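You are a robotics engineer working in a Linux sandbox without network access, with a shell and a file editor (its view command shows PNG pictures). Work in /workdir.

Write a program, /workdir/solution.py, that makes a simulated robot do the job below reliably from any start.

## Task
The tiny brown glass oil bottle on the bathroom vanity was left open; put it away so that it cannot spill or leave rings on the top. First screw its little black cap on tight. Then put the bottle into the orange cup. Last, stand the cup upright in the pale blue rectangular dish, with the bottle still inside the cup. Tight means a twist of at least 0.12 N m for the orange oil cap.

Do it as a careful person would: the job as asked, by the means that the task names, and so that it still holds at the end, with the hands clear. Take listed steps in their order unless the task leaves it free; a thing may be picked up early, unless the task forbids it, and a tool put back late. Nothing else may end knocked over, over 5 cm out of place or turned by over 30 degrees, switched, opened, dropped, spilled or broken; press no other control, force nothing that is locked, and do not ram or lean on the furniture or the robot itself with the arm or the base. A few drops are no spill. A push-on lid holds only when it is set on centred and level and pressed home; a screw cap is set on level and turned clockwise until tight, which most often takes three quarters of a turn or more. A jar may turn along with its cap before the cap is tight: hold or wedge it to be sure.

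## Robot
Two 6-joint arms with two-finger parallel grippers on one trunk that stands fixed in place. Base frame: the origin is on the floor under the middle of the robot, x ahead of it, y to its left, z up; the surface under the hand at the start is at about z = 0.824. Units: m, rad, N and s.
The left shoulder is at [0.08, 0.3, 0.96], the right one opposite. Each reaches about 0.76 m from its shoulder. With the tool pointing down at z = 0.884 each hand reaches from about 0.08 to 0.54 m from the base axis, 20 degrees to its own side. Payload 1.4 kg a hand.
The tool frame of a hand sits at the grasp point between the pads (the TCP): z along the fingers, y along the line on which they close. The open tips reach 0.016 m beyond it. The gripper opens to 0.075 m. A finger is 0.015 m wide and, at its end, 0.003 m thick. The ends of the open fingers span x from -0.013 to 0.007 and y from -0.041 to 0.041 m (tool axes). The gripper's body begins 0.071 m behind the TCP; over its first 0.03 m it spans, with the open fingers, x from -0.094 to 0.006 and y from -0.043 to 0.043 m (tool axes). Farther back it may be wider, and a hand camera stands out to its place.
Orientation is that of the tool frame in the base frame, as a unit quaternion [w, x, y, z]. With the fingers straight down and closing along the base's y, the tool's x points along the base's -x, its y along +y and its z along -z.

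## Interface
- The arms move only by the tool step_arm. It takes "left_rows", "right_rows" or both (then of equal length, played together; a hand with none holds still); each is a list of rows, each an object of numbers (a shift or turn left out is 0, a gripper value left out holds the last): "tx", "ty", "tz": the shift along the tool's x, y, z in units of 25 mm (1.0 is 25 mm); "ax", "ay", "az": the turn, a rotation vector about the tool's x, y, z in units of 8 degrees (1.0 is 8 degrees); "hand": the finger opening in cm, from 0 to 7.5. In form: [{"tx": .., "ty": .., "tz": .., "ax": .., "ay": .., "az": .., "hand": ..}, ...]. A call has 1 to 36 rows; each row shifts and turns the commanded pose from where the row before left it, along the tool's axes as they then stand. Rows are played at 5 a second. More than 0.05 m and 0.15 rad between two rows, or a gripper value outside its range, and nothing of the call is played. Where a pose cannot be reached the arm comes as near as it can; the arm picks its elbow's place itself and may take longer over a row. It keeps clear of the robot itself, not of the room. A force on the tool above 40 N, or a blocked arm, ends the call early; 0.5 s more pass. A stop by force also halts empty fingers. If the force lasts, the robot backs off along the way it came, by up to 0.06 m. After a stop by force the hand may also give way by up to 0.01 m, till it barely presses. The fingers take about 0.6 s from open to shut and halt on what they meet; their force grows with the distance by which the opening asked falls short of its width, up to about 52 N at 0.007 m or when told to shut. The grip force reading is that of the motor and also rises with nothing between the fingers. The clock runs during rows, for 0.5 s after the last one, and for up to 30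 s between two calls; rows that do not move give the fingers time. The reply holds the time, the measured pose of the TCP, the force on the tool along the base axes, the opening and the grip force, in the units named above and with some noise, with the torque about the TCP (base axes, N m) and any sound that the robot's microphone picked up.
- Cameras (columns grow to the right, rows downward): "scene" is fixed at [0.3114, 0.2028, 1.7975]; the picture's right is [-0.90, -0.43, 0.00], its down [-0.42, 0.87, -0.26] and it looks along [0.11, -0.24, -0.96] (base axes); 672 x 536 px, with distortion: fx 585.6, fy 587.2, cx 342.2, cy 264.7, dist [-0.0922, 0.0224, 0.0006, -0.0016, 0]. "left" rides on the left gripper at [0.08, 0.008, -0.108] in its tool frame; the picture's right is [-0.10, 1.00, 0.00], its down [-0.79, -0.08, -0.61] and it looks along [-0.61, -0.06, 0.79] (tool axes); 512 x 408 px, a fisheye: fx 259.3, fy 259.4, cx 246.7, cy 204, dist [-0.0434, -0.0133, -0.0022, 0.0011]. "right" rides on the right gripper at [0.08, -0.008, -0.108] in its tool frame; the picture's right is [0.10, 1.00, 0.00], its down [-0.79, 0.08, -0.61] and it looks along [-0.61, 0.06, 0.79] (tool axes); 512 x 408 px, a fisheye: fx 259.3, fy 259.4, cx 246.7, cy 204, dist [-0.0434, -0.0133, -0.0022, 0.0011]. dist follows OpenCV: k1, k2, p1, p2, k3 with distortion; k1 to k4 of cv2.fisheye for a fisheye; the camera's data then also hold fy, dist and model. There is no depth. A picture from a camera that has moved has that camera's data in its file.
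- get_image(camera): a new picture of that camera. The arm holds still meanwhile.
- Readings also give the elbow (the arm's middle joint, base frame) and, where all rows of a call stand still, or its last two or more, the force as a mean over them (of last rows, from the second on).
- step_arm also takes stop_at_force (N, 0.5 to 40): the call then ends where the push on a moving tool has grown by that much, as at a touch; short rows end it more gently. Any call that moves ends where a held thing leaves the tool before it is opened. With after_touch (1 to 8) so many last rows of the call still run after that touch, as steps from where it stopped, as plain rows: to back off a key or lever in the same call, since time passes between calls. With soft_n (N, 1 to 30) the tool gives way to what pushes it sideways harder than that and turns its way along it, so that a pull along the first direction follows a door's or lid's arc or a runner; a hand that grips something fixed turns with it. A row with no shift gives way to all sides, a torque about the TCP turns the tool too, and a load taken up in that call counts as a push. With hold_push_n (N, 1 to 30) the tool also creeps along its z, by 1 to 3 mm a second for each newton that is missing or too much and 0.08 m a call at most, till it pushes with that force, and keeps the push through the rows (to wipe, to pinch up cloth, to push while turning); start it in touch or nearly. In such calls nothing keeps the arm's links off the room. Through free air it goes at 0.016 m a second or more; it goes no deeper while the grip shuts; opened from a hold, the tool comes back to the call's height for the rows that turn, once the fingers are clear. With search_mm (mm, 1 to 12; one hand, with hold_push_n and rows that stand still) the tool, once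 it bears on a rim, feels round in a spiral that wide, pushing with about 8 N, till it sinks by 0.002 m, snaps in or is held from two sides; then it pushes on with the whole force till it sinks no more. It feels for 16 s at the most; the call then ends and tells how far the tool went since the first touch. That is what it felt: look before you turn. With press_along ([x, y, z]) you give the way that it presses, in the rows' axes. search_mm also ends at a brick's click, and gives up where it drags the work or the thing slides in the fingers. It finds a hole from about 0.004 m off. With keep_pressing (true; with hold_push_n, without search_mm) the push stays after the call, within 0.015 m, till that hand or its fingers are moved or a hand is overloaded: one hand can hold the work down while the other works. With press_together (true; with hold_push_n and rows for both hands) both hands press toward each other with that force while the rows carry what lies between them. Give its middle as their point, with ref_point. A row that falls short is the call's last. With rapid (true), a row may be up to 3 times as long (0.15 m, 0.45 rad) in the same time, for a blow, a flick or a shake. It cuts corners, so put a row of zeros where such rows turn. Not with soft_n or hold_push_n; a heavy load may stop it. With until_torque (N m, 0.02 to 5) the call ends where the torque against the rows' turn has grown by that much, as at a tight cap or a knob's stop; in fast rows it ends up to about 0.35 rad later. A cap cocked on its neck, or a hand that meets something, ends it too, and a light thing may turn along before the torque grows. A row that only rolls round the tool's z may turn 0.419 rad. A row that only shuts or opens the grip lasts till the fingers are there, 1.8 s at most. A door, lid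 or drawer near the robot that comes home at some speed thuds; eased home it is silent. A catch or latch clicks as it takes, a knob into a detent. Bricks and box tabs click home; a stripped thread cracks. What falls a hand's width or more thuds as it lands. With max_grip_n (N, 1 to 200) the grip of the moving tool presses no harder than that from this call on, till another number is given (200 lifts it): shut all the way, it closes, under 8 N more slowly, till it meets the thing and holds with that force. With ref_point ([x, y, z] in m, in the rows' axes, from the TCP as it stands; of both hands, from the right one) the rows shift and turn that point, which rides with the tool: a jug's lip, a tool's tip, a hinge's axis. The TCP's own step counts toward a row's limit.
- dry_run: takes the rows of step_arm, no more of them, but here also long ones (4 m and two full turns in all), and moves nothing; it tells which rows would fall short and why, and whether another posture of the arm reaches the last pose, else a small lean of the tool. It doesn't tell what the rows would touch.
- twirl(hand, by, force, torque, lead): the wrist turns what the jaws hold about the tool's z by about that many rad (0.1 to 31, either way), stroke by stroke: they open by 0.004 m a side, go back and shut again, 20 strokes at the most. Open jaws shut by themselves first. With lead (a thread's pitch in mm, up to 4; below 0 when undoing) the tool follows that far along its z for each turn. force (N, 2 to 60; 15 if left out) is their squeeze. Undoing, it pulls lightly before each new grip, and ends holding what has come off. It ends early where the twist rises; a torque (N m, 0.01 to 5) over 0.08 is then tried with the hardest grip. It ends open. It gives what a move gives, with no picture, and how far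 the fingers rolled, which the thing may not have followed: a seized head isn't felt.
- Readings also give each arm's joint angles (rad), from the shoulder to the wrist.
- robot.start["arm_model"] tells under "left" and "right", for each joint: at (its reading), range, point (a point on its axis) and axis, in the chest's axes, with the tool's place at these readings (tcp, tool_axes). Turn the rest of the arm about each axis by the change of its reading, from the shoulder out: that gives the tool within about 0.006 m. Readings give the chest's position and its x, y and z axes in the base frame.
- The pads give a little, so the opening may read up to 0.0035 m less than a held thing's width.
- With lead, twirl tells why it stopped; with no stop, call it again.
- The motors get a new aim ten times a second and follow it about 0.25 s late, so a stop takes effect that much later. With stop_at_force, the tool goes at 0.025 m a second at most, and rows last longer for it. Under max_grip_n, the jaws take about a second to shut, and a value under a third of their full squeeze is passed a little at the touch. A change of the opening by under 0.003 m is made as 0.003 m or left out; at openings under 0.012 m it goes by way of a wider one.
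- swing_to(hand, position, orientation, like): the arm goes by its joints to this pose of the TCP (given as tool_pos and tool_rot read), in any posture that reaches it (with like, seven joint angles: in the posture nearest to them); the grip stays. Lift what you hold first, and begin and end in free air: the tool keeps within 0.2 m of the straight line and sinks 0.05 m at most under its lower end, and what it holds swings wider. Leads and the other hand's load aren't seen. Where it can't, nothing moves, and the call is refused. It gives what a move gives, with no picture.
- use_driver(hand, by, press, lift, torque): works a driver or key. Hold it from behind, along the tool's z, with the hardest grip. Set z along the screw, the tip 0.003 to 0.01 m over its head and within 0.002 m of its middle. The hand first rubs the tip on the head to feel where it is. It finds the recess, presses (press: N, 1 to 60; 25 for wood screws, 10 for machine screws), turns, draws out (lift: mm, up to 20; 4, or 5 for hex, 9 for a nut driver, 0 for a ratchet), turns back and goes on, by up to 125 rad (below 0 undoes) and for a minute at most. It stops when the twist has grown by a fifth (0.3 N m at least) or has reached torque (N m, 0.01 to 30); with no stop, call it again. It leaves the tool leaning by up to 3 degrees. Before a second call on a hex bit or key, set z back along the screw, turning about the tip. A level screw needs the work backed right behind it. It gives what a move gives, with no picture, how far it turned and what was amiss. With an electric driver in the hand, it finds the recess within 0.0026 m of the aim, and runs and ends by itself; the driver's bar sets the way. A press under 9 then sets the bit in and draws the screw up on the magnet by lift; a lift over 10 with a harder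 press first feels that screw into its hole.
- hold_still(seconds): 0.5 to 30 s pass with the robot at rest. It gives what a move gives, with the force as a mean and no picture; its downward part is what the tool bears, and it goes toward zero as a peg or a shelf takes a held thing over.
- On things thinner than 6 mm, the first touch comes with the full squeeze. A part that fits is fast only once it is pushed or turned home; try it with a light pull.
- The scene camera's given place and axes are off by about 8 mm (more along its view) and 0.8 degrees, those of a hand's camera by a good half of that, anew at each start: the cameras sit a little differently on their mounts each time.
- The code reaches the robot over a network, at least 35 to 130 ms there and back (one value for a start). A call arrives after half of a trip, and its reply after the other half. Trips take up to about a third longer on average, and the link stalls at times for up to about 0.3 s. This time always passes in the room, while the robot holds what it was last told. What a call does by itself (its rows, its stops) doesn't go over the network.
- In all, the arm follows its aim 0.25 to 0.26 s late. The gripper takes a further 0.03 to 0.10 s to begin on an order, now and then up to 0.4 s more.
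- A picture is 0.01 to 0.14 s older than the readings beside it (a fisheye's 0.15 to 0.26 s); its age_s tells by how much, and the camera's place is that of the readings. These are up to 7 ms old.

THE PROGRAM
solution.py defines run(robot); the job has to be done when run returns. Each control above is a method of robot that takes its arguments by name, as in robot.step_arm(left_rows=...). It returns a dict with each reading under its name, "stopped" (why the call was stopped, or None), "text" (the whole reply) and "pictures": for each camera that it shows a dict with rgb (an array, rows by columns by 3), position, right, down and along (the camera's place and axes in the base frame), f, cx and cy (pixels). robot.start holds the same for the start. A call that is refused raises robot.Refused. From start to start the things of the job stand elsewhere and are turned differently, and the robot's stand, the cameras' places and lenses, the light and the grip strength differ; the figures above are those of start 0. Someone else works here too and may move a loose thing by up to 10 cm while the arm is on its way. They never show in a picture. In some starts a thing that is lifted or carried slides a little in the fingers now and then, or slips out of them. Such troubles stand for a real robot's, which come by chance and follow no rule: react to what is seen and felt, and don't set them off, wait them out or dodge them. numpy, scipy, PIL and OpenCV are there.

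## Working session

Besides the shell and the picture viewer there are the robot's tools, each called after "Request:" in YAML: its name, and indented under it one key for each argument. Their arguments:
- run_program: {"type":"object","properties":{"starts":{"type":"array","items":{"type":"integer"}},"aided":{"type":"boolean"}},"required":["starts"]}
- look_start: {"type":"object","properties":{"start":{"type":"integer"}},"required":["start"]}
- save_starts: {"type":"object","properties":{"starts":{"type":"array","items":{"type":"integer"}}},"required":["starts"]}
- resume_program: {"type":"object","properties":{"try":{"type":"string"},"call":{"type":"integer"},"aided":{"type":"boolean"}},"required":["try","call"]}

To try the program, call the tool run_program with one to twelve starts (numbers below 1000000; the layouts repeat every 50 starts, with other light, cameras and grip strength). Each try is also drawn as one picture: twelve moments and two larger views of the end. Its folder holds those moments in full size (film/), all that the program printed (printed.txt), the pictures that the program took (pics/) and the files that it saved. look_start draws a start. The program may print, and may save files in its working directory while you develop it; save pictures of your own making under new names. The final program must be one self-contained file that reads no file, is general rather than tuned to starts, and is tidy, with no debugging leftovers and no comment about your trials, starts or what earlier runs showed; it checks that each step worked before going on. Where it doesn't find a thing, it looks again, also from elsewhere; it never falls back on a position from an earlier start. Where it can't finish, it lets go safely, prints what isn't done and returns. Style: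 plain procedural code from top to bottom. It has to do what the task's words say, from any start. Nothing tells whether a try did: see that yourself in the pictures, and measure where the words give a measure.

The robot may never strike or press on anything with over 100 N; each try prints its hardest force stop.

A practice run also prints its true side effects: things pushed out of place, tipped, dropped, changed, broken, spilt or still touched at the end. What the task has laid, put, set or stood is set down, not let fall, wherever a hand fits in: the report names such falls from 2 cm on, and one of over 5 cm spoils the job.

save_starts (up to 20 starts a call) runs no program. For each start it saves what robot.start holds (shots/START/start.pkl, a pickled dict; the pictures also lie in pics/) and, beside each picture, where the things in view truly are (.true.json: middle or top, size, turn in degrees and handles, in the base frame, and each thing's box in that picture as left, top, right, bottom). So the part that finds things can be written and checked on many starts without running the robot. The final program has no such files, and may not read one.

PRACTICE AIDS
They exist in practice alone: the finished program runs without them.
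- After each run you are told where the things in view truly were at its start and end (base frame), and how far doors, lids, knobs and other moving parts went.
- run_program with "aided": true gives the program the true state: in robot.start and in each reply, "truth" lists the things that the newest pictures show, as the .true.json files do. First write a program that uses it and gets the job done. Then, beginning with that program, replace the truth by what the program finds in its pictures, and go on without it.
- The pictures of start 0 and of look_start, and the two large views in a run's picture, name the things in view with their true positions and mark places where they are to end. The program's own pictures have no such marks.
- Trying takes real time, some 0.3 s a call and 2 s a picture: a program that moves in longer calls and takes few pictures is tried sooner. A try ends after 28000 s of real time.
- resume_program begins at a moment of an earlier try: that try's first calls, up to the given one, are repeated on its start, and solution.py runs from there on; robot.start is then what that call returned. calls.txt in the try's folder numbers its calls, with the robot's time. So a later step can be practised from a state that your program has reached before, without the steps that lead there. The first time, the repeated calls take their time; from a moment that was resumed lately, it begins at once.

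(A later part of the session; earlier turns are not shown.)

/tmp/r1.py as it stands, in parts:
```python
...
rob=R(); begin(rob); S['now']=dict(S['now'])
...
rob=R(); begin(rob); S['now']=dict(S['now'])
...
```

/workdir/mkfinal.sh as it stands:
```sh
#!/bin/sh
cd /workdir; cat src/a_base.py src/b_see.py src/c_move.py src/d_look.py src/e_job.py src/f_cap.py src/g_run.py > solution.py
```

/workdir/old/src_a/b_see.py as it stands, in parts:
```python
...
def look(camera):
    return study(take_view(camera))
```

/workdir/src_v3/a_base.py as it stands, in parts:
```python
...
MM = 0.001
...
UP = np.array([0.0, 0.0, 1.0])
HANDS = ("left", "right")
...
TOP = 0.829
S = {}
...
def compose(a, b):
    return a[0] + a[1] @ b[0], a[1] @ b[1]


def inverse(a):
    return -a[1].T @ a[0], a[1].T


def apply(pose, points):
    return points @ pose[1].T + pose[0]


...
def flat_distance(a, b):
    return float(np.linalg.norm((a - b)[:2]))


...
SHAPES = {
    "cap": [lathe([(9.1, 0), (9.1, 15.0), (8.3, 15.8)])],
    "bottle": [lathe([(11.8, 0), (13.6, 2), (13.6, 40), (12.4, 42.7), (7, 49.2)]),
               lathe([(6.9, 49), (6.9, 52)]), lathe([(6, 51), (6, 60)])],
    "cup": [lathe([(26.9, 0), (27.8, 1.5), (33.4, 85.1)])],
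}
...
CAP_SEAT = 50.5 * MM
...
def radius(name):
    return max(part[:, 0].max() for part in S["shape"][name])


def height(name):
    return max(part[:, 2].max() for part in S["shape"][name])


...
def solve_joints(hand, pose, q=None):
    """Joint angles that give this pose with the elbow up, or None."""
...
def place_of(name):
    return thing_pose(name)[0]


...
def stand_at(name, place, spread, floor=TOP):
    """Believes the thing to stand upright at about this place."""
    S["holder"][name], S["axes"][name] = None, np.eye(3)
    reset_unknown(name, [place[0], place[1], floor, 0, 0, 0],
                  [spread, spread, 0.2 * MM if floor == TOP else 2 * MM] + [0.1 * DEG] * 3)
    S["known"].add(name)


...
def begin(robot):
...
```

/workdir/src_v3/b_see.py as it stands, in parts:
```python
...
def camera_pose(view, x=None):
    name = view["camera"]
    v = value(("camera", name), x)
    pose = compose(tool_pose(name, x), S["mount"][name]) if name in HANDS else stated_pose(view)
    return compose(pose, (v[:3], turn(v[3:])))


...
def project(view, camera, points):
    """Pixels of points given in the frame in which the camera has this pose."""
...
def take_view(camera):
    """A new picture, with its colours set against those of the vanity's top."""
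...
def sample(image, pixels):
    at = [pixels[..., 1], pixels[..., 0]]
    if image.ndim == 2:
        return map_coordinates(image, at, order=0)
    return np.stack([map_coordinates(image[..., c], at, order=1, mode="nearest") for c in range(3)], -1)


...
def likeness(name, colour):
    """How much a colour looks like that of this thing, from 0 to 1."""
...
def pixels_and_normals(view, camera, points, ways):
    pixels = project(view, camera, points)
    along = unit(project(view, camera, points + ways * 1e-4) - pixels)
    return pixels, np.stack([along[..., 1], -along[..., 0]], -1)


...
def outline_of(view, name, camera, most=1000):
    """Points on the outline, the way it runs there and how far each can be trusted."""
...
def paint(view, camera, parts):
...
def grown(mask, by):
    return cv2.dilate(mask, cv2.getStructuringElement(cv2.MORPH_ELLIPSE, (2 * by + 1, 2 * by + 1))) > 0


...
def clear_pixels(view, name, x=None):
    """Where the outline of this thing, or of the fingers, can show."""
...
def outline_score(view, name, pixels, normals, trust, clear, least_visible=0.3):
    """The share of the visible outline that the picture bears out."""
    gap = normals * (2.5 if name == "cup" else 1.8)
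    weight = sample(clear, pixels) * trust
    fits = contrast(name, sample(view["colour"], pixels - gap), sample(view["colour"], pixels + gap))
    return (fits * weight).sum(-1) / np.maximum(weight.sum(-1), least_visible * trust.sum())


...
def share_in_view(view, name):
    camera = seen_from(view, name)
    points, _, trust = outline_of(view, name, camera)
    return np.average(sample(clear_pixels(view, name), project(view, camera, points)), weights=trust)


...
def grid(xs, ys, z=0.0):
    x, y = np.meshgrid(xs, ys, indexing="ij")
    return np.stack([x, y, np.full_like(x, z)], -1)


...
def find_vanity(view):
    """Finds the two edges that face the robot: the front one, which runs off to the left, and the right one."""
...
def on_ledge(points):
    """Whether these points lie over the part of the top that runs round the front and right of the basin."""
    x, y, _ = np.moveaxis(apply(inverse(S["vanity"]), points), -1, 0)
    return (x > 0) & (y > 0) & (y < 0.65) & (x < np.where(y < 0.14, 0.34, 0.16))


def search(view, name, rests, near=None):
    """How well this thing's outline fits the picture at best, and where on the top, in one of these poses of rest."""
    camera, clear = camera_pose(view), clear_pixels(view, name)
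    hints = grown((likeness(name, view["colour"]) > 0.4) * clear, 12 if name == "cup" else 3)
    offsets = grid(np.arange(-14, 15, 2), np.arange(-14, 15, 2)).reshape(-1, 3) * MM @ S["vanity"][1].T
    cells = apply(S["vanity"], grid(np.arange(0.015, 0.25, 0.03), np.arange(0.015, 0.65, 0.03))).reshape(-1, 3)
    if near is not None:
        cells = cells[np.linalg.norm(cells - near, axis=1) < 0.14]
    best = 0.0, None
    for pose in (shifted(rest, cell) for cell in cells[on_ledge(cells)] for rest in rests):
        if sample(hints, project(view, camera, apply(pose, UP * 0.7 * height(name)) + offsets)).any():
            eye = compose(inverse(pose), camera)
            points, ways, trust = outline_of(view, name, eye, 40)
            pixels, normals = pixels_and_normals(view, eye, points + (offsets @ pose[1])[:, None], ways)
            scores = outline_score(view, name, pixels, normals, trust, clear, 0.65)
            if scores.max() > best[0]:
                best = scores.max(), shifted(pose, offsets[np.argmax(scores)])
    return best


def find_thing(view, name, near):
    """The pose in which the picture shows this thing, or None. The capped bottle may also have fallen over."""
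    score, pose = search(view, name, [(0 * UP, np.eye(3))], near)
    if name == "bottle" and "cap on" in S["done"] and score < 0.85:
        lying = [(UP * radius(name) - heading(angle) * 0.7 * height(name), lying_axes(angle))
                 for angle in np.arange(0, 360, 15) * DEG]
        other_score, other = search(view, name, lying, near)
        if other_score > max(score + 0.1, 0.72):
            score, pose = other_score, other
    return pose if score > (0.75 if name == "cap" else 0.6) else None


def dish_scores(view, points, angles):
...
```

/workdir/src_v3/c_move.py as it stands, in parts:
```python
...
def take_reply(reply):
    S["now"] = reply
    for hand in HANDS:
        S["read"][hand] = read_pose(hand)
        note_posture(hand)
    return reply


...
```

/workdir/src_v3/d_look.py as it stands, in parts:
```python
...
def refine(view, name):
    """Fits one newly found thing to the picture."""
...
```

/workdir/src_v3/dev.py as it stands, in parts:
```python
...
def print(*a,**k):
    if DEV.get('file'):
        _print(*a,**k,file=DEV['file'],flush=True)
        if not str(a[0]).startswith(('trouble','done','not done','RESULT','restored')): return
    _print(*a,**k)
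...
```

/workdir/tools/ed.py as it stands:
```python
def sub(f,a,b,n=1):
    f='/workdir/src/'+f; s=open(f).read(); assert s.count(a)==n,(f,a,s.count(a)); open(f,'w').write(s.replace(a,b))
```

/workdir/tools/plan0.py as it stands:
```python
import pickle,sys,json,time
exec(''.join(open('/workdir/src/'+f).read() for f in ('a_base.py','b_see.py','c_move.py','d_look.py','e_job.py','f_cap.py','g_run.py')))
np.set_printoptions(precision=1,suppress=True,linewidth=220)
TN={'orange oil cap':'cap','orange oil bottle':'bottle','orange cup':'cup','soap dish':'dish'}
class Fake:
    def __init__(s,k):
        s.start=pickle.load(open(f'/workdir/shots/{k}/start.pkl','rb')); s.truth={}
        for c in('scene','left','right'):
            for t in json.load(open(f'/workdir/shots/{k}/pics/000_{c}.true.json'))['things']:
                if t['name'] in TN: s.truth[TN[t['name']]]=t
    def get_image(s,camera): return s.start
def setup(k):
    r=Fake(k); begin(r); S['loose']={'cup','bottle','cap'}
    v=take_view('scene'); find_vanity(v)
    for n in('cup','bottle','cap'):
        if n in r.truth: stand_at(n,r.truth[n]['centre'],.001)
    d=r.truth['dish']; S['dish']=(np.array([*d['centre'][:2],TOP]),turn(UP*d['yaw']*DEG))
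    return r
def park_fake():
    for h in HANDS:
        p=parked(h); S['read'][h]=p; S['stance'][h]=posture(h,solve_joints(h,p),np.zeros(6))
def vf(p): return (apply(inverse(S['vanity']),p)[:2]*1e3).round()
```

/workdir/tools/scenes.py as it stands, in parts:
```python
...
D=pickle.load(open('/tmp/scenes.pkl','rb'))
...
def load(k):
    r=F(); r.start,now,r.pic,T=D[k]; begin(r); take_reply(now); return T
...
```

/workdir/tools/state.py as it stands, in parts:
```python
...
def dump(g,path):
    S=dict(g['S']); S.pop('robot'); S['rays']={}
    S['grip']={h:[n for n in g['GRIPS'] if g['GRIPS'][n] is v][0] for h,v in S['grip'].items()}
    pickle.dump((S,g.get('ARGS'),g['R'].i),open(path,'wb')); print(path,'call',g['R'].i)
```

```bash
cd /workdir && cat > tools/rivals.py <<'EOF'
"""python tools/rivals.py PART : the bottle's score and colour at its true place and at its best rival"""
sys_argv=__import__('sys').argv; part=int(sys_argv.pop())
exec(open('/workdir/tools/scenes.py').read())
from PIL import Image
import re
def extra():
    """first scene pictures of the unaided runs; the true places are not needed there"""
    for d in sorted(glob.glob('/workdir/runs/03[237]_start*')+glob.glob('/workdir/runs/041_start*')):
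        f=sorted(glob.glob(d+'/pics/*_scene.png'))[1]
        yield d,f
def all_scores(view,name):
    camera, clear = camera_pose(view), clear_pixels(view, name)
    hints = grown((likeness(name, view["colour"]) > 0.4) * clear, 3)
    offsets = grid(np.arange(-14, 15, 2), np.arange(-14, 15, 2)).reshape(-1, 3) * MM @ S["vanity"][1].T
    cells = apply(S["vanity"], grid(np.arange(0.015, 0.25, 0.03), np.arange(0.015, 0.65, 0.03))).reshape(-1, 3)
    P,Sc=[],[]
    for cell in cells[on_ledge(cells)]:
        pose=(cell,np.eye(3))
        if sample(hints, project(view, camera, apply(pose, UP * 0.7 * height(name)) + offsets)).any():
            eye = compose(inverse(pose), camera)
            points, ways, trust = outline_of(view, name, eye, 40)
            pixels, normals = pixels_and_normals(view, eye, points + offsets[:, None], ways)
            P.append(cell+offsets); Sc.append(outline_score(view, name, pixels, normals, trust, clear, 0.65))
    return (np.vstack(P),np.concatenate(Sc)) if P else (np.zeros((1,3)),np.zeros(1))
def brown(view,p):
    m=(paint(view,compose(inverse((p,np.eye(3))),camera_pose(view)),S['shape']['bottle'])>0)&(clear_pixels(view,'bottle')>0)
    c=view['colour'][m]
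    if not len(c): return [0,0,0]
    l=np.log(c+10); red=l[:,0]-l[:,1]
    return [np.percentile(red,80),np.percentile(c.max(1),20),m.sum()]
out={}
f=Fake(836069); p=json.load(open('/workdir/runs/041_start836069/pics/005_scene.json')); p['rgb']=np.array(Image.open('/workdir/runs/041_start836069/pics/005_scene.png').convert('RGB'))
D['836069']=(f.start,f.start,{'pictures':{'scene':p}},f.truth)
for k in list(D)[::-1][part::2]:
    T=load(k)
    if 'bottle' not in T: continue
    v=take_view('scene'); find_vanity(v)
    p=find_thing(v,'cup',None)
    if p: stand_at('cup',p[0],.03); refine(v,'cup')
    P,Sc=all_scores(v,'bottle'); d=np.linalg.norm(P[:,:2]-T['bottle']['centre'][:2],axis=1)
    dc=np.linalg.norm(P[:,:2]-place_of('cup')[:2],axis=1) if 'cup' in S['known'] else d*0+1
    o={}
    for tag,m in (('true',d<.035),('rival',d>.05),('free',(d>.05)&(dc>.042))):
        i=np.argmax(Sc*m); o[tag]=[Sc[i]*m[i],*brown(v,P[i]),dc[i]*1e3,np.linalg.norm(P[i,:2]-T['cap']['centre'][:2])*1e3 if 'cap' in T else -1]
    out[k]=o
pickle.dump(out,open(f'/tmp/rv{part}.pkl','wb'))
EOF
(timeout 500 python3 tools/rivals.py 0 & timeout 500 python3 tools/rivals.py 1; wait); python3 - <<'EOF'
import pickle,numpy as np
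np.set_printoptions(precision=2,suppress=True,linewidth=200)
O={**pickle.load(open('/tmp/rv0.pkl','rb')),**pickle.load(open('/tmp/rv1.pkl','rb'))}; print(len(O))
t=np.array([o['true'] for o in O.values()]); ok=t[:,0]>.6
print('true>.6',ok.sum(),'red pct',np.percentile(t[ok,1],[0,2,10,50]),'dark',np.percentile(t[ok,2],[50,90,100]),'dist to cup',np.sort(t[ok,4])[:4])
for k,o in sorted(O.items(),key=lambda e:-e[1]['rival'][0])[:14]: print(k,*(np.array(o[n]) for n in('true','rival','free')))
print('low true',[(k,round(o['true'][0],2)) for k,o in O.items() if o['true'][0]<=.6 and k[0]!='s'])
EOF
```

```text
159
true>.6 157 red pct [0.19 0.32 0.45 0.53] dark [57.74 67.39 86.68] dist to cup [72.79 72.99 73.5  73.73]
s106 [  0.81   0.54  64.47 416.   198.76 269.  ] [ 0.8   0.14 35.32 91.   54.89 17.58] [ 0.8   0.14 35.32 91.   54.89 17.58]
22/10 [  0.88   0.56  53.17 241.   217.86 295.75] [ 0.79  0.12 30.61 63.   60.72 20.52] [ 0.79  0.12 30.61 63.   60.72 20.52]
s10 [  0.88   0.55  53.8  241.   217.07 295.75] [ 0.79  0.17 30.68 53.   59.19 22.45] [ 0.79  0.17 30.68 53.   59.19 22.45]
21/10 [  0.88   0.56  53.29 237.   216.9  295.57] [ 0.79  0.16 31.58 55.   59.15 22.45] [ 0.79  0.16 31.58 55.   59.15 22.45]
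s128 [  1.     0.55  48.64 329.   251.46 327.63] [  0.76   0.45  29.39 393.    80.23  72.35] [  0.76   0.45  29.39 393.    80.23  72.35]
s156 [  0.92   0.48  56.19 234.   197.3  265.37] [ 0.75  0.11 34.55 76.   58.33 13.1 ] [ 0.75  0.11 34.55 76.   58.33 13.1 ]
25/51 [  0.84   0.55  59.24 418.   236.7  321.99] [  0.73   0.21   6.94 377.   365.27 447.32] [  0.73   0.21   6.94 377.   365.27 447.32]
s23 [  0.85   0.53  60.07 367.   218.08 283.62] [  0.72   0.09  38.43 143.    51.27  18.96] [  0.72   0.09  38.43 143.    51.27  18.96]
s152 [  0.84   0.53  56.37 398.   145.89 207.12] [  0.72   0.08  31.98 155.    48.27  23.43] [  0.72   0.08  31.98 155.    48.27  23.43]
22/65 [  0.88   0.57  60.52 260.   131.16 312.76] [  0.72   0.19  29.   287.   315.71 465.24] [  0.72   0.19  29.   287.   315.71 465.24]
s163 [  0.85   0.59  86.68 241.    78.55 236.99] [  0.69   0.08 106.5   66.   276.16 405.35] [  0.69   0.08 106.5   66.   276.16 405.35]
s210 [  0.94   0.49  58.4  207.   220.11 303.31] [  0.67   0.09  36.22 157.    69.07  18.96] [  0.67   0.09  36.22 157.    69.07  18.96]
836069 [  0.39   0.45  65.14 392.   230.21 323.23] [  0.67   0.23  59.19 234.    35.16  69.5 ] [  0.48   0.06  50.8  419.    85.32  13.26]
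s28 [  0.81   0.51  62.64 401.   251.63 318.04] [  0.67   0.08  34.42 257.    54.98  12.56] [  0.67   0.08  34.42 257.    54.98  12.56]
low true [('836069', np.float64(0.39))]
```

```bash
cd /workdir && cat > tools/rivals2.py <<'EOF'
"""python tools/rivals2.py PART : the same for the capped bottle, on scene pictures of the aided runs"""
src=open('/workdir/tools/rivals.py').read().split("out={}")[0]
exec(src)
out={}
for p in sorted(glob.glob('/workdir/runs/0[23]*/log.pkl'))[part::2]:
    try: L=pickle.load(open(p,'rb'))
    except Exception: continue
    got=0
    for i,e in enumerate(L):
        if e[0]!='get_image' or 'scene' not in e[2].get('pictures',{}): continue
        T={TN[t['name']]:t for t in e[2].get('truth',[]) if t['name'] in TN}
        if not {'bottle','cap','cup'}<=set(T): continue
        b,c,u=(np.array(T[n]['centre']) for n in('bottle','cap','cup'))
        if np.linalg.norm(b-c)>.035 or flat_distance(b,u)<.04 or b[2]>.861: continue
        now=next(x[2] for x in L[i::-1] if 'left_tool_pos' in x[2])
        if min(np.linalg.norm(np.array(now[h+'_tool_pos'])-b) for h in HANDS)<.15: continue
        k=p.split('/')[-2]+'/%d'%i; D[k]=(L[0][2],now,e[2],T)
        try: load(k)
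        except Exception as x: break
        v=take_view('scene'); find_vanity(v); S['done'].add('cap on')
        S["shape"]["bottle"] = SHAPES["bottle"][:1] + [SHAPES["cap"][0] + UP * CAP_SEAT]
        q=find_thing(v,'cup',None)
        if q: stand_at('cup',q[0],.03); refine(v,'cup')
        if b[2]<.85:
            q=find_thing(v,'bottle',np.r_[b[:2],TOP])
            if q:
                m=(paint(v,compose(inverse(q),camera_pose(v)),S['shape']['bottle'])>0)&(clear_pixels(v,'bottle')>0); l=np.log(v['colour'][m]+10)
                print('lying',k,np.percentile(l[:,0]-l[:,1],[70,80,90]))
            got+=1
            if got>2: break
            continue
        P,Sc=all_scores(v,'bottle'); d=np.linalg.norm(P[:,:2]-b[:2],axis=1); dc=np.linalg.norm(P[:,:2]-place_of('cup')[:2],axis=1)
        o={}
        for tag,m in (('true',d<.035),('rival',d>.05),('free',(d>.05)&(dc>.042))):
            j=np.argmax(Sc*m); o[tag]=[Sc[j]*m[j],*brown(v,P[j]),dc[j]*1e3]
        out[k]=o; break
pickle.dump(out,open(f'/tmp/rw{part}.pkl','wb'))
EOF
(timeout 400 python3 tools/rivals2.py 0 & timeout 400 python3 tools/rivals2.py 1; wait); python3 - <<'EOF'
import pickle,numpy as np
np.set_printoptions(precision=2,suppress=True,linewidth=200)
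O={**pickle.load(open('/tmp/rw0.pkl','rb')),**pickle.load(open('/tmp/rw1.pkl','rb'))}; print(len(O))
t=np.array([o['true'] for o in O.values()]); ok=t[:,0]>.6
print('true>.6',ok.sum(),'red',np.sort(t[ok,1])[:10],np.median(t[ok,1]),'scores',np.sort(t[:,0])[:8])
for k,o in sorted(O.items(),key=lambda e:-e[1]['rival'][0])[:8]: print(k,*(np.array(o[n]) for n in('true','rival','free')))
O={**pickle.load(open('/tmp/rv0.pkl','rb')),**pickle.load(open('/tmp/rv1.pkl','rb'))}
print('open, least red',[(k,np.array(o['true'])) for k,o in sorted(O.items(),key=lambda e:e[1]['true'][1])[:6]])
print('rivals>.55',np.sort([o['rival'][1] for o in O.values() if o['rival'][0]>.55]))
EOF
```

```text
51
true>.6 50 red [0.16 0.17 0.18 0.2  0.21 0.21 0.21 0.22 0.24 0.24] 0.2978058308362961 scores [0.53 0.61 0.62 0.66 0.66 0.69 0.71 0.72]
025_start51/191 [  0.79   0.3   56.34 459.   178.8 ] [  0.75   0.19   6.24 395.   371.23] [  0.75   0.19   6.24 395.   371.23]
022_start65/129 [  0.72   0.3   60.24 285.   136.68] [  0.68   0.18  27.43 326.   312.32] [  0.68   0.18  27.43 326.   312.32]
024_start72/161 [  0.75   0.25  58.25 255.   224.26] [ 0.67  0.15 77.52 60.   34.97] [  0.57   0.07  98.94 162.    44.26]
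031_start106/167 [  0.84   0.31  60.57 432.   194.95] [  0.65   0.21  10.19 421.   407.76] [  0.65   0.21  10.19 421.   407.76]
021_start11/129 [  0.81   0.27  58.91 276.   147.92] [  0.64   0.22  26.42 330.   403.33] [  0.64   0.22  26.42 330.   403.33]
024_start74/137 [  0.79   0.31  54.39 383.   245.15] [  0.58   0.09  55.74 415.   359.15] [  0.58   0.09  55.74 415.   359.15]
022_start73/165 [  0.79   0.31  58.71 353.   188.78] [  0.57   0.16  30.29 411.   362.23] [  0.57   0.16  30.29 411.   362.23]
025_start52/161 [  0.9    0.3   55.88 221.   112.36] [  0.57   0.24   8.98 254.   374.31] [  0.57   0.24   8.98 254.   374.31]
open, least red [('s127', array([  0.93,   0.19,  72.45, 281.  , 156.52, 253.7 ])), ('s118', array([  0.9 ,   0.23,  82.52, 379.  ,  82.96, 235.09])), ('25/64', array([  0.98,   0.26,  74.54, 295.  , 129.99, 327.34])), ('s176', array([  0.99,   0.31,  54.17, 286.  ,  74.87, 232.07])), ('s16', array([  1.  ,   0.32,  64.51, 267.  , 104.81, 278.88])), ('s112', array([  0.91,   0.33,  63.56, 276.  , 139.99, 336.4 ]))]
rivals>.55 [0.05 0.06 0.07 0.07 0.07 0.08 0.08 0.08 0.08 0.08 0.08 0.08 0.08 0.08 0.08 0.08 0.08 0.09 0.09 0.09 0.09 0.09 0.1  0.11 0.12 0.13 0.14 0.14 0.16 0.16 0.16 0.16 0.17 0.18 0.19 0.19 0.19 0.19 0.19
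 0.19 0.21 0.21 0.23 0.23 0.24 0.42 0.45]
```

```bash
cd /workdir && cat > /tmp/e.py <<'EOF'
exec(open('/workdir/tools/ed.py').read())
sub('b_see.py','''        if sample(hints, project(view, camera, apply(pose, UP * 0.7 * height(name)) + offsets)).any():
''','''        spots = apply(pose, UP * 0.7 * height(name)) + offsets
        if sample(hints, project(view, camera, spots)).any():
''')
sub('b_see.py','''            scores = outline_score(view, name, pixels, normals, trust, clear, 0.65)
''','''            scores = outline_score(view, name, pixels, normals, trust, clear, 0.65)
            if "cup" in S["known"]:
                scores *= np.linalg.norm((spots - place_of("cup"))[:, :2], axis=1) > 0.027 + radius(name)
''')
sub('b_see.py','''def find_thing(view, name, near):
''','''def looks_brown(view, pose):
    """Whether brown glass shows within the bottle's outline at this pose, rather than a shadow or something black."""
    inside = paint(view, compose(inverse(pose), camera_pose(view)), S["shape"]["bottle"]) * clear_pixels(view, "bottle")
    logs = np.log(view["colour"][inside > 0] + 10)
    return np.sum(logs[:, 0] - logs[:, 1] > 0.27) > 0.2 * len(logs)


def find_thing(view, name, near):
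''')
sub('b_see.py','''            score, pose = other_score, other
''','''            score, pose = other_score, other
    elif name == "bottle" and view["camera"] == "scene" and 0 < score < 0.85 and not looks_brown(view, pose):
        return None
''')
EOF
python /tmp/e.py && python /tmp/r1.py | sed -n '/^----/,$p' | grep -v "^    {" ; cat > tools/rivals3.py <<'EOF'
"""python tools/rivals3.py PART : the open bottle's score and colour in the hand pictures of the survey"""
exec(open('/workdir/tools/rivals.py').read().split("out={}")[0])
class R:
    def get_image(s,camera): return {'pictures':{camera:s.pic}}
def come_to_rest(h): pass
def setpose(h,pose):
    q=solve_joints(h,pose); x,y,z,w=Rotation.from_matrix(pose[1]).as_quat()
    take_reply(dict(S['now'],**{h+'_tool_pos':list(pose[0]),h+'_tool_rot':[w,x,y,z],h+'_joint angles':list(np.insert(q,2,0)),h+'_width':.075}))
out={}
for p in sorted(glob.glob('/workdir/runs/02[245]*/log.pkl')+glob.glob('/workdir/runs/031*/log.pkl'))[::-1][part::2]:
    L=pickle.load(open(p,'rb')); rob=R(); rob.start=L[0][2]; begin(rob); n=0
    for i,e in enumerate(L[:40]):
        if e[0]=='step_arm': take_reply(e[2])
        if e[0]!='get_image': continue
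        cam=next(iter(e[2]['pictures'])); rob.pic=e[2]['pictures'][cam]
        if S['vanity'] is None: find_vanity(take_view('scene')); continue
        if cam=='scene' and n: break
        seen=look(cam)[0]
        if cam=='scene' or 'bottle' not in S['known']: continue
        n+=1; v=take_view(cam); known=set(S['known']); share=share_in_view(v,'bottle'); S['known']-={'bottle','cap'}
        P,Sc=all_scores(v,'bottle'); d=np.linalg.norm((P-place_of('bottle'))[:,:2],axis=1); dc=np.linalg.norm((P-place_of('cup'))[:,:2],axis=1); o={'share':share}
        for tag,m in (('true',d<.02),('free',(d>.05)&(dc>.0406))):
            j=np.argmax(Sc*m); o[tag]=[Sc[j]*m[j],*brown(v,P[j]),dc[j]*1e3,*vf(P[j])]
        S['known']=known; out[p.split('/')[-2],i,cam]=o
    pickle.dump(out,open(f'/tmp/rh{part}.pkl','wb'))
EOF
(timeout 200 python3 tools/rivals3.py 0 & timeout 200 python3 tools/rivals3.py 1; wait); cat > /tmp/rh.py <<'EOF'
import pickle,numpy as np
np.set_printoptions(precision=2,suppress=True,linewidth=200)
O={**pickle.load(open('/tmp/rh0.pkl','rb')),**pickle.load(open('/tmp/rh1.pkl','rb'))}; print(len(O))
t=np.array([o['true'] for o in O.values() if o['share']>.9]); ok=t[:,0]>.6
print('in view',len(t),'true>.6',ok.sum(),'scores',np.percentile(t[:,0],[0,5,25,50]),'red',np.percentile(t[ok,1],[0,2,10,50]))
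for k,o in sorted(O.items(),key=lambda e:-e[1]['free'][0])[:10]: print(k,round(o['share'],1),*(np.array(o[n]) for n in('true','free')))
EOF
python3 /tmp/rh.py
```

```text
----
bottle, no cup known (np.float64(0.4903357981903744), (array([0.6, 0.2, 0.8]), array([[1., 0., 0.],
       [0., 1., 0.],
       [0., 0., 1.]])))
all 0.47554417906962715 near truth (np.float64(0.3932316902250347), (array([0.4, 0. , 0.8]), array([[1., 0., 0.],
       [0., 1., 0.],
       [0., 0., 1.]])))
     {'cup': [0.83, 1.0]}
     search bottle 0.5 [640. 192. 829.]
5 scene ({'cup'}, {'dish'}) share False
     {'fingers': [0.96, 1.0], 'cup': [0.79, 1.0]}
     search bottle 0.89 [388.   5. 829.]
     {'bottle': [0.89, 1.0]}
     search cap 0.97 [652. 202. 829.]
     {'cap': [1.0, 1.0]}
8 left ({'fingers', 'cap', 'bottle', 'cup'}, {'cap', 'bottle'}) share 1.0
     {'fingers': [1.0, 1.0], 'cup': [0.79, 1.0], 'bottle': [0.93, 1.0], 'cap': [1.0, 1.0]}
13 left ({'fingers', 'cap', 'bottle', 'cup'}, set()) share 1.0
     {'fingers': [0.94, 1.0], 'cup': [0.87, 1.0], 'bottle': [0.59, 1.0], 'cap': [1.0, 1.0]}
19 left ({'fingers', 'cap', 'bottle', 'cup'}, set()) share 1.0
     {'fingers': [0.97, 1.0], 'cup': [0.92, 1.0]}
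24 right ({'fingers', 'cup'}, set()) share 0.0
     {'fingers': [0.88, 1.0], 'cup': [0.95, 0.94]}
28 right ({'fingers', 'cup'}, set()) share 0.0
244
in view 218 true>.6 202 scores [0.13 0.48 0.78 0.84] red [0.32 0.35 0.38 0.44]
('024_start75', 10, 'left') 1.0 [   0.83    0.43   29.99 1320.    148.08   29.    169.  ] [  0.63   0.17  34.8  827.   312.65 117.    19.  ]
('022_start73', 7, 'left') 1.0 [   0.89    0.47   57.69 1136.    216.53   49.    141.  ] [   0.63    0.2    56.26 1123.     40.95    5.    389.  ]
('031_start214', 7, 'left') 1.0 [   0.93    0.48   55.16 1055.    128.27   81.    141.  ] [  0.63   0.15  15.79 640.   264.97 139.    17.  ]
('031_start64', 8, 'left') 1.0 [   0.9     0.45   70.71 1159.    127.87   83.    141.  ] [  0.62   0.16  19.5  707.   266.45 141.    15.  ]
('022_start66', 8, 'left') 1.0 [   0.87    0.55   61.69 1547.    105.46   27.    163.  ] [  0.61   0.06  53.68 770.   264.98 101.    11.  ]
('025_start55', 13, 'left') 1.0 [  0.82   0.36  74.15 779.   259.75 113.   105.  ] [  0.61   0.74  70.96 453.   355.37 213.    43.  ]
('024_start79', 10, 'left') 0.8 [   0.79    0.4    23.89 1287.    100.8     9.    199.  ] [  0.6    0.16  16.94 634.   314.84 133.     1.  ]
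('024_start50', 10, 'left') 1.0 [   0.79    0.42   17.66 1270.    175.5   117.    121.  ] [  0.6    0.02 101.12 662.    68.11  45.   353.  ]
('025_start64', 7, 'left') 1.0 [   0.93    0.45   67.7  1108.    129.3    85.    139.  ] [  0.59   0.13  21.75 799.   239.13 115.    33.  ]
('024_start71', 13, 'left') 1.0 [   0.8     0.47   66.49 1388.    135.16   39.    147.  ] [   0.58    0.06   59.25 1249.    194.18   13.     87.  ]
```

```bash
cd /workdir && cat > /tmp/e.py <<'EOF'
exec(open('/workdir/tools/ed.py').read())
sub('b_see.py','''    elif name == "bottle" and view["camera"] == "scene" and 0 < score < 0.85 and not looks_brown(view, pose):
''','''    elif name == "bottle" and 0 < score < 0.85 and not looks_brown(view, pose):
''')
EOF
python /tmp/e.py && ./mkfinal.sh && cp solution.py final_v4.py && diff final_v3.py final_v4.py; awk 'length>120' solution.py | wc -l; python -c "import ast;ast.parse(open('solution.py').read())"; python /tmp/r1.py | sed -n '1,/^----/p' | cut -c1-330 | tail -10; cat starts_v2.txt
```

```text
780c780,781
<         if sample(hints, project(view, camera, apply(pose, UP * 0.7 * height(name)) + offsets)).any():
---
>         spots = apply(pose, UP * 0.7 * height(name)) + offsets
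>         if sample(hints, project(view, camera, spots)).any():
784a786,787
>             if "cup" in S["known"]:
>                 scores *= np.linalg.norm((spots - place_of("cup"))[:, :2], axis=1) > 0.027 + radius(name)
789a793,799
> def looks_brown(view, pose):
>     """Whether brown glass shows within the bottle's outline at this pose, rather than a shadow or something black."""
>     inside = paint(view, compose(inverse(pose), camera_pose(view)), S["shape"]["bottle"]) * clear_pixels(view, "bottle")
>     logs = np.log(view["colour"][inside > 0] + 10)
>     return np.sum(logs[:, 0] - logs[:, 1] > 0.27) > 0.2 * len(logs)
> 
> 
798a809,810
>     elif name == "bottle" and 0 < score < 0.85 and not looks_brown(view, pose):
>         return None
0
(5, 'scene', ({'cup'}, {'cup', 'dish'})) vanity [298. -57. 829.] -44.5 {'cup': ([561.0, 158.0, 829.0], [37.0, 338.0])} dish (array([ 450., -107.,  829.]), array([143.,  71.]), -44)
(8, 'left', ({'cap', 'fingers', 'cup', 'bottle'}, {'cap', 'bottle'})) vanity [298. -57. 829.] -44.5 {'cap': ([656.0, 202.0, 829.0], [74.0, 435.0]), 'cup': ([579.0, 152.0, 829.0], [54.0, 346.0]), 'bottle': ([395.0, 7.0, 829.0], [24.0, 113.0])} dish (array([ 450., -107.,  829.]), array([143.,  71.]), -44)
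(13, 'left', ({'cap', 'fingers', 'cup', 'bottle'}, set())) vanity [298. -57. 829.] -44.5 {'cap': ([665.0, 201.0, 829.0], [81.0, 441.0]), 'cup': ([588.0, 150.0, 829.0], [61.0, 351.0]), 'bottle': ([406.0, 3.0, 829.0], [35.0, 119.0])} dish (array([ 450., -107.,  829.]), array([143.,  71.]), -44)
(19, 'left', ({'cap', 'fingers', 'cup', 'bottle'}, set())) vanity [298. -57. 829.] -44.5 {'cap': ([668.0, 201.0, 829.0], [83.0, 443.0]), 'cup': ([590.0, 150.0, 829.0], [63.0, 352.0]), 'bottle': ([409.0, 3.0, 829.0], [37.0, 120.0])} dish (array([ 450., -107.,  829.]), array([143.,  71.]), -44)
(24, 'right', ({'fingers', 'cup'}, set())) vanity [298. -57. 829.] -44.5 {'cap': ([665.0, 193.0, 829.0], [86.0, 435.0]), 'cup': ([587.0, 144.0, 829.0], [65.0, 345.0]), 'bottle': ([404.0, -2.0, 829.0], [36.0, 113.0])} dish (array([ 450., -107.,  829.]), array([143.,  71.]), -44)
(28, 'right', ({'fingers', 'cup'}, set())) vanity [298. -57. 829.] -44.5 {'cap': ([663.0, 190.0, 829.0], [87.0, 432.0]), 'cup': ([584.0, 141.0, 829.0], [65.0, 342.0]), 'bottle': ([401.0, -3.0, 829.0], [35.0, 110.0])} dish (array([ 450., -107.,  829.]), array([143.,  71.]), -44)
(31, ({'cap', 'cup', 'bottle'}, {'dish'})) vanity [318. -70. 829.] -45.8 {'cap': ([663.0, 191.0, 829.0], [54.0, 429.0]), 'cup': ([585.0, 142.0, 829.0], [34.0, 338.0]), 'bottle': ([401.0, -3.0, 829.0], [10.0, 106.0])} dish (array([ 469., -123.,  829.]), array([143.,  71.]), -46)
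(32, ({'cap', 'cup', 'bottle'}, set())) vanity [318. -70. 829.] -45.8 {'cap': ([663.0, 191.0, 829.0], [54.0, 429.0]), 'cup': ([585.0, 142.0, 829.0], [34.0, 338.0]), 'bottle': ([401.0, -3.0, 829.0], [10.0, 106.0])} dish (array([ 469., -123.,  829.]), array([143.,  71.]), -46)
(33, ({'cap', 'cup', 'bottle'}, set())) vanity [318. -70. 829.] -45.8 {'cap': ([663.0, 191.0, 829.0], [54.0, 429.0]), 'cup': ([585.0, 142.0, 829.0], [34.0, 338.0]), 'bottle': ([401.0, -3.0, 829.0], [10.0, 106.0])} dish (array([ 469., -123.,  829.]), array([143.,  71.]), -46)
----
[341998, 715411, 594715, 109491, 630739, 721342, 187397, 571125, 926121, 170999, 882531, 829793, 757214, 146512, 176532, 465276, 284360, 790830, 616628, 651384, 607287, 836069, 778405, 641354, 930888, 609095, 212200, 262744, 704316, 77123, 802577, 630253, 690490, 465209, 410517, 838870, 339429, 497436, 949568, 421372, 733874, 833652, 840001, 320656, 908285, 187446, 537463, 504657, 107183, 578408]
```

Request:
run_program:
  starts: [836069]

```text
start 836069: the program ran to its end; ended at 537 s after 281 calls; force stops 0; side effects: none; picture: runs/043_start836069/film.png
truly, at the start (base frame, m): orange oil bottle middle [0.386, 0.004, 0.858], turned -107.0 degrees; orange cup middle [0.566, 0.153, 0.872], turned 83.0 degrees; soap dish middle [0.456, -0.115, 0.839], turned 136.0 degrees; curling iron switch middle [0.465, -0.312, 0.866], slid to 0.0 (shut 0.0, open 0.012); curling iron middle [0.508, -0.355, 0.843], turned -45.0 degrees; hair dryer cord middle [0.432, -0.401, 0.927]; coil hair tie middle [0.401, -0.394, 0.974], turned 35.0 degrees; curling iron clamp middle [0.542, -0.389, 0.861], turned to -0.0 degrees (shut 0.0, open 20.0); curling iron cord middle [0.525, -0.306, 0.719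]; water spray trigger middle [0.607, -0.275, 0.96], turned to -0.0 degrees (shut 0.0, open 22.0); fuchsia lipstick middle [0.378, -0.449, 0.995], turned -45.0 degrees; glass ring dish middle [0.453, -0.445, 0.985], turned -45.0 degrees; water spray bottle middle [0.636, -0.291, 0.917], turned -120.0 degrees; fuchsia lipstick cap middle [0.378, -0.449, 1.02], turned -45.0 degrees; orange oil cap middle [0.643, 0.205, 0.837], turned -45.0 degrees; coil hair tie middle [0.393, -0.495, 0.974], turned -5.0 degrees
truly, at the end (base frame, m): orange oil bottle middle [0.46, -0.118, 0.867], turned -114.0 degrees; orange cup middle [0.454, -0.112, 0.877], turned 54.0 degrees; soap dish middle [0.456, -0.115, 0.839], turned 136.0 degrees; coil hair tie middle [0.401, -0.394, 0.974], turned 35.0 degrees; fuchsia lipstick middle [0.378, -0.449, 0.995], turned -45.0 degrees; fuchsia lipstick cap middle [0.378, -0.449, 1.02], turned -45.0 degrees; hair dryer cord middle [0.432, -0.401, 0.927]; curling iron switch middle [0.465, -0.312, 0.866], slid to 0.0 (shut 0.0, open 0.012); coil hair tie middle [0.393, -0.495, 0.974], turned -5.0 degrees; glass ring dish middle [0.453, -0.445, 0.985], turned -45.0 degrees; orange oil cap middle [0.46, -0.118, 0.896], turned -99.0 degrees; curling iron middle [0.508, -0.355, 0.843], turned -45.0 degrees; black claw clip middle [0.444, -0.535, 0.989], turned -30.0 degrees; hair dryer switch middle [0.2, -0.615, 1.021], slid to 0.0 (shut 0.0, open 0.018); black claw clip jaw middle [0.433, -0.554, 0.985], turned to -0.0 degrees (shut 0.0, open 45.0); curling iron clamp middle [0.542, -0.389, 0.861], turned to -0.0 degrees (shut 0.0, open 20.0)
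truly, parts that move: curling iron switch slides from 0 (shut) to 12 (open) mm: 0 at the start, 0 to 0 on the way, 0 at the end; curling iron clamp turns from 0 (shut) to 20 (open) degrees: -0 at the start, -0 to -0 on the way, -0 at the end; water spray trigger turns from 0 (shut) to 22 (open) degrees: -0 at the start, -0 to -0 on the way, -0 at the end; toilet flush lever turns from 0 (shut) to 32 (open) degrees: -0 at the start, -0 to -0 on the way, -0 at the end; hand soap pump slides from 0 (shut) to 14 (open) mm: -0 at the start, -0 to -0 on the way, -0 at the end; face mist spray button slides from 0 (shut) to 5 (open) mm: -0 at the start, -0 to -0 on the way, -0 at the end; black claw clip jaw turns from 0 (shut) to 45 (open) degrees: -0 at the start, -0 to -0 on the way, -0 at the end; sink stopper slides from 0 (shut) to 6 (open) mm: 0 at the start, 0 to 0 on the way, 0 at the end
done: the capped bottle stands in the cup, and the cup in the dish
```

```bash
cd /workdir; cmp solution.py final_v4.py && echo same; for s in 930888 609095 212200 262744 704316 77123 802577 630253 690490 465209 410517 838870; do ls -d runs/*_start$s shots/$s 2>/dev/null; done
```

```text
same
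```

Request:
run_program:
  starts: [930888,609095,212200,262744,704316,77123,802577,630253,690490,465209,410517,838870]

```text
start 930888: the program ran to its end; ended at 415 s after 220 calls; force stops 0; side effects: none; picture: runs/044_start930888/film.png
truly, at the start (base frame, m): orange oil bottle middle [0.396, -0.006, 0.858], turned -158.0 degrees; orange cup middle [0.526, 0.117, 0.872], turned 92.0 degrees; soap dish middle [0.474, -0.163, 0.839], turned 39.0 degrees; curling iron middle [0.508, -0.355, 0.843], turned -45.0 degrees; hair dryer cord middle [0.432, -0.401, 0.927]; coil hair tie middle [0.401, -0.394, 0.974], turned 35.0 degrees; curling iron clamp middle [0.542, -0.389, 0.861], turned to -0.0 degrees (shut 0.0, open 20.0); curling iron cord middle [0.525, -0.306, 0.719]; water spray trigger middle [0.607, -0.275, 0.96], turned to -0.0 degrees (shut 0.0, open 22.0); glass ring dish middle [0.453, -0.445, 0.985], turned -45.0 degrees; water spray bottle middle [0.636, -0.291, 0.917], turned -120.0 degrees; fuchsia lipstick cap middle [0.378, -0.449, 1.02], turned -45.0 degrees; orange oil cap middle [0.643, 0.205, 0.837], turned -45.0 degrees; coil hair tie middle [0.393, -0.495, 0.974], turned -5.0 degrees; toilet flush lever middle [0.439, -0.482, 0.728], turned to -0.0 degrees (shut 0.0, open 32.0); coil hair tie middle [0.503, -0.503, 0.974], turned -45.0 degrees
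truly, at the end (base frame, m): orange oil bottle middle [0.481, -0.171, 0.867], turned -167.0 degrees; orange cup middle [0.477, -0.167, 0.877], turned 68.0 degrees; soap dish middle [0.474, -0.163, 0.839], turned 39.0 degrees; coil hair tie middle [0.401, -0.394, 0.974], turned 35.0 degrees; fuchsia lipstick middle [0.378, -0.449, 0.995], turned -45.0 degrees; fuchsia lipstick cap middle [0.378, -0.449, 1.02], turned -45.0 degrees; hair dryer cord middle [0.432, -0.401, 0.927]; curling iron switch middle [0.465, -0.312, 0.866], slid to 0.0 (shut 0.0, open 0.012); coil hair tie middle [0.393, -0.495, 0.974], turned -5.0 degrees; glass ring dish middle [0.453, -0.445, 0.985], turned -45.0 degrees; orange oil cap middle [0.481, -0.171, 0.896], turned -146.0 degrees; curling iron middle [0.508, -0.355, 0.843], turned -45.0 degrees; black claw clip middle [0.444, -0.535, 0.989], turned -30.0 degrees; black claw clip jaw middle [0.433, -0.554, 0.985], turned to -0.0 degrees (shut 0.0, open 45.0); curling iron clamp middle [0.542, -0.389, 0.861], turned to -0.0 degrees (shut 0.0, open 20.0); coil hair tie middle [0.503, -0.503, 0.974], turned -45.0 degrees
truly, parts that move: curling iron clamp turns from 0 (shut) to 20 (open) degrees: -0 at the start, -0 to -0 on the way, -0 at the end; water spray trigger turns from 0 (shut) to 22 (open) degrees: -0 at the start, -0 to -0 on the way, -0 at the end; toilet flush lever turns from 0 (shut) to 32 (open) degrees: -0 at the start, -0 to -0 on the way, -0 at the end; black claw clip jaw turns from 0 (shut) to 45 (open) degrees: -0 at the start, -0 to -0 on the way, -0 at the end; hair dryer switch slides from 0 (shut) to 18 (open) mm: 0 at the start, 0 to 0 on the way, 0 at the end; curling iron switch slides from 0 (shut)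 to 12 (open) mm: 0 at the start, 0 to 0 on the way, 0 at the end; beard wash pump slides from 0 (shut) to 14 (open) mm: -0 at the start, -0 to -0 on the way, -0 at the end; sink stopper slides from 0 (shut) to 6 (open) mm: 0 at the start, 0 to 0 on the way, 0 at the end
done: the capped bottle stands in the cup, and the cup in the dish

start 609095: the program ran to its end; ended at 458 s after 250 calls; force stops 0; side effects: none; picture: runs/044_start609095/film.png
truly, at the start (base frame, m): orange oil bottle middle [0.479, 0.03, 0.858], turned 149.0 degrees; orange cup middle [0.54, 0.135, 0.872], turned 30.0 degrees; soap dish middle [0.46, -0.205, 0.839], turned -45.0 degrees; curling iron switch middle [0.429, -0.347, 0.866], slid to 0.0 (shut 0.0, open 0.012); curling iron middle [0.473, -0.391, 0.843], turned -45.0 degrees; water spray trigger middle [0.572, -0.31, 0.96], turned to -0.0 degrees (shut 0.0, open 22.0); hair dryer cord middle [0.397, -0.437, 0.927]; curling iron cord middle [0.489, -0.341, 0.719]; curling iron clamp middle [0.506, -0.424, 0.861], turned to -0.0 degrees (shut 0.0, open 20.0); water spray bottle middle [0.601, -0.327, 0.917], turned -120.0 degrees; orange oil cap middle [0.608, 0.17, 0.837], turned -45.0 degrees; glass ring dish middle [0.417, -0.481, 0.985], turned -45.0 degrees; fuchsia lipstick cap middle [0.343, -0.484, 1.02], turned -45.0 degrees; beard wash bottle middle [0.681, -0.295, 0.899], turned -155.0 degrees; beard wash pump middle [0.678, -0.288, 0.997], slid to -0.0 (shut 0.0, open 0.014); coil hair tie middle [0.358, -0.53, 0.974], turned -5.0 degrees
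truly, at the end (base frame, m): orange oil bottle middle [0.469, -0.208, 0.867], turned 140.0 degrees; orange cup middle [0.465, -0.205, 0.877], turned 1.0 degrees; soap dish middle [0.46, -0.205, 0.839], turned -45.0 degrees; coil hair tie middle [0.366, -0.429, 0.974], turned 35.0 degrees; fuchsia lipstick middle [0.343, -0.484, 0.995], turned -45.0 degrees; hair dryer cord middle [0.397, -0.437, 0.927]; fuchsia lipstick cap middle [0.343, -0.484, 1.02], turned -45.0 degrees; curling iron switch middle [0.429, -0.347, 0.866], slid to 0.0 (shut 0.0, open 0.012); orange oil cap middle [0.469, -0.208, 0.896], turned -65.0 degrees; glass ring dish middle [0.417, -0.481, 0.985], turned -45.0 degrees; coil hair tie middle [0.358, -0.53, 0.974], turned -5.0 degrees; curling iron middle [0.473, -0.391, 0.843], turned -45.0 degrees; curling iron clamp middle [0.506, -0.424, 0.861], turned to -0.0 degrees (shut 0.0, open 20.0); black claw clip middle [0.409, -0.57, 0.989], turned -30.0 degrees; water spray trigger middle [0.572, -0.31, 0.96], turned to -0.0 degrees (shut 0.0, open 22.0); coil hair tie middle [0.468, -0.539, 0.974], turned -45.0 degrees
truly, parts that move: curling iron switch slides from 0 (shut) to 12 (open) mm: 0 at the start, 0 to 0 on the way, 0 at the end; water spray trigger turns from 0 (shut) to 22 (open) degrees: -0 at the start, -0 to -0 on the way, -0 at the end; curling iron clamp turns from 0 (shut) to 20 (open) degrees: -0 at the start, -0 to -0 on the way, -0 at the end; beard wash pump slides from 0 (shut) to 14 (open) mm: -0 at the start, -0 to -0 on the way, -0 at the end; toilet flush lever turns from 0 (shut) to 32 (open) degrees: -0 at the start, -0 to -0 on the way, -0 at the end; black claw clip jaw turns from 0 (shut) to 45 (open) degrees: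 -0 at the start, -0 to -0 on the way, -0 at the end; sink stopper slides from 0 (shut) to 6 (open) mm: 0 at the start, 0 to 0 on the way, 0 at the end; cold sink handle turns from 0 (shut) to 70 (open) degrees: 0 at the start, 0 to 0 on the way, 0 at the end
done: the capped bottle stands in the cup, and the cup in the dish

start 212200: the program ran to its end; ended at 482 s after 260 calls; force stops 0; side effects: none; picture: runs/044_start212200/film.png
truly, at the start (base frame, m): orange oil bottle middle [0.431, -0.066, 0.858], turned -34.0 degrees; orange cup middle [0.508, 0.092, 0.872], turned -11.0 degrees; soap dish middle [0.441, -0.208, 0.839], turned -143.0 degrees; curling iron switch middle [0.429, -0.347, 0.866], slid to 0.0 (shut 0.0, open 0.012); curling iron middle [0.473, -0.391, 0.843], turned -45.0 degrees; water spray trigger middle [0.572, -0.31, 0.96], turned to -0.0 degrees (shut 0.0, open 22.0); hair dryer cord middle [0.397, -0.437, 0.927]; coil hair tie middle [0.366, -0.429, 0.974], turned 35.0 degrees; curling iron cord middle [0.489, -0.341, 0.719]; curling iron clamp middle [0.506, -0.424, 0.861], turned to -0.0 degrees (shut 0.0, open 20.0); water spray bottle middle [0.601, -0.327, 0.917], turned -120.0 degrees; orange oil cap middle [0.608, 0.17, 0.837], turned -45.0 degrees; glass ring dish middle [0.417, -0.481, 0.985], turned -45.0 degrees; fuchsia lipstick middle [0.343, -0.484, 0.995], turned -45.0 degrees; fuchsia lipstick cap middle [0.343, -0.484, 1.02], turned -45.0 degrees; beard wash bottle middle [0.681, -0.295, 0.899], turned -155.0 degrees
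truly, at the end (base frame, m): orange oil bottle middle [0.453, -0.21, 0.867], turned -42.0 degrees; orange cup middle [0.446, -0.205, 0.877], turned -39.0 degrees; soap dish middle [0.441, -0.208, 0.839], turned -143.0 degrees; coil hair tie middle [0.366, -0.429, 0.974], turned 35.0 degrees; hair dryer cord middle [0.397, -0.437, 0.927]; curling iron switch middle [0.429, -0.347, 0.866], slid to 0.0 (shut 0.0, open 0.012); fuchsia lipstick middle [0.343, -0.484, 0.995], turned -45.0 degrees; fuchsia lipstick cap middle [0.343, -0.484, 1.02], turned -45.0 degrees; orange oil cap middle [0.453, -0.21, 0.896], turned -149.0 degrees; glass ring dish middle [0.417, -0.481, 0.985], turned -45.0 degrees; coil hair tie middle [0.358, -0.53, 0.974], turned -5.0 degrees; curling iron middle [0.473, -0.391, 0.843], turned -45.0 degrees; curling iron clamp middle [0.506, -0.424, 0.861], turned to -0.0 degrees (shut 0.0, open 20.0); water spray trigger middle [0.572, -0.31, 0.96], turned to -0.0 degrees (shut 0.0, open 22.0); black claw clip middle [0.409, -0.57, 0.989], turned -30.0 degrees; coil hair tie middle [0.468, -0.539, 0.974], turned -45.0 degrees
truly, parts that move: curling iron switch slides from 0 (shut) to 12 (open) mm: 0 at the start, 0 to 0 on the way, 0 at the end; water spray trigger turns from 0 (shut) to 22 (open) degrees: -0 at the start, -0 to -0 on the way, -0 at the end; curling iron clamp turns from 0 (shut) to 20 (open) degrees: -0 at the start, -0 to -0 on the way, -0 at the end; beard wash pump slides from 0 (shut) to 14 (open) mm: -0 at the start, -0 to -0 on the way, -0 at the end; black claw clip jaw turns from 0 (shut) to 45 (open) degrees: -0 at the start, -0 to -0 on the way, -0 at the end; sink stopper slides from 0 (shut) to 6 (open) mm: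 0 at the start, 0 to 0 on the way, 0 at the end; cold sink handle turns from 0 (shut) to 70 (open) degrees: 0 at the start, 0 to 0 on the way, 0 at the end; hot sink handle turns from 0 (shut) to 70 (open) degrees: 0 at the start, 0 to 0 on the way, 0 at the end
done: the capped bottle stands in the cup, and the cup in the dish

start 262744: the program ran to its end; ended at 476 s after 260 calls; force stops 0; side effects: none; picture: runs/044_start262744/film.png
truly, at the start (base frame, m): orange oil bottle middle [0.351, -0.039, 0.858], turned 89.0 degrees; orange cup middle [0.52, 0.092, 0.872], turned 43.0 degrees; soap dish middle [0.463, -0.226, 0.839], turned 114.0 degrees; curling iron switch middle [0.429, -0.347, 0.866], slid to 0.0 (shut 0.0, open 0.012); curling iron middle [0.473, -0.391, 0.843], turned -45.0 degrees; water spray trigger middle [0.572, -0.31, 0.96], turned to -0.0 degrees (shut 0.0, open 22.0); hair dryer cord middle [0.397, -0.437, 0.927]; coil hair tie middle [0.366, -0.429, 0.974], turned 35.0 degrees; curling iron cord middle [0.489, -0.341, 0.719]; curling iron clamp middle [0.506, -0.424, 0.861], turned to -0.0 degrees (shut 0.0, open 20.0); water spray bottle middle [0.601, -0.327, 0.917], turned -120.0 degrees; orange oil cap middle [0.608, 0.17, 0.837], turned -45.0 degrees; glass ring dish middle [0.417, -0.481, 0.985], turned -45.0 degrees; fuchsia lipstick middle [0.343, -0.484, 0.995], turned -45.0 degrees; fuchsia lipstick cap middle [0.343, -0.484, 1.02], turned -45.0 degrees; beard wash bottle middle [0.681, -0.295, 0.899], turned -155.0 degrees
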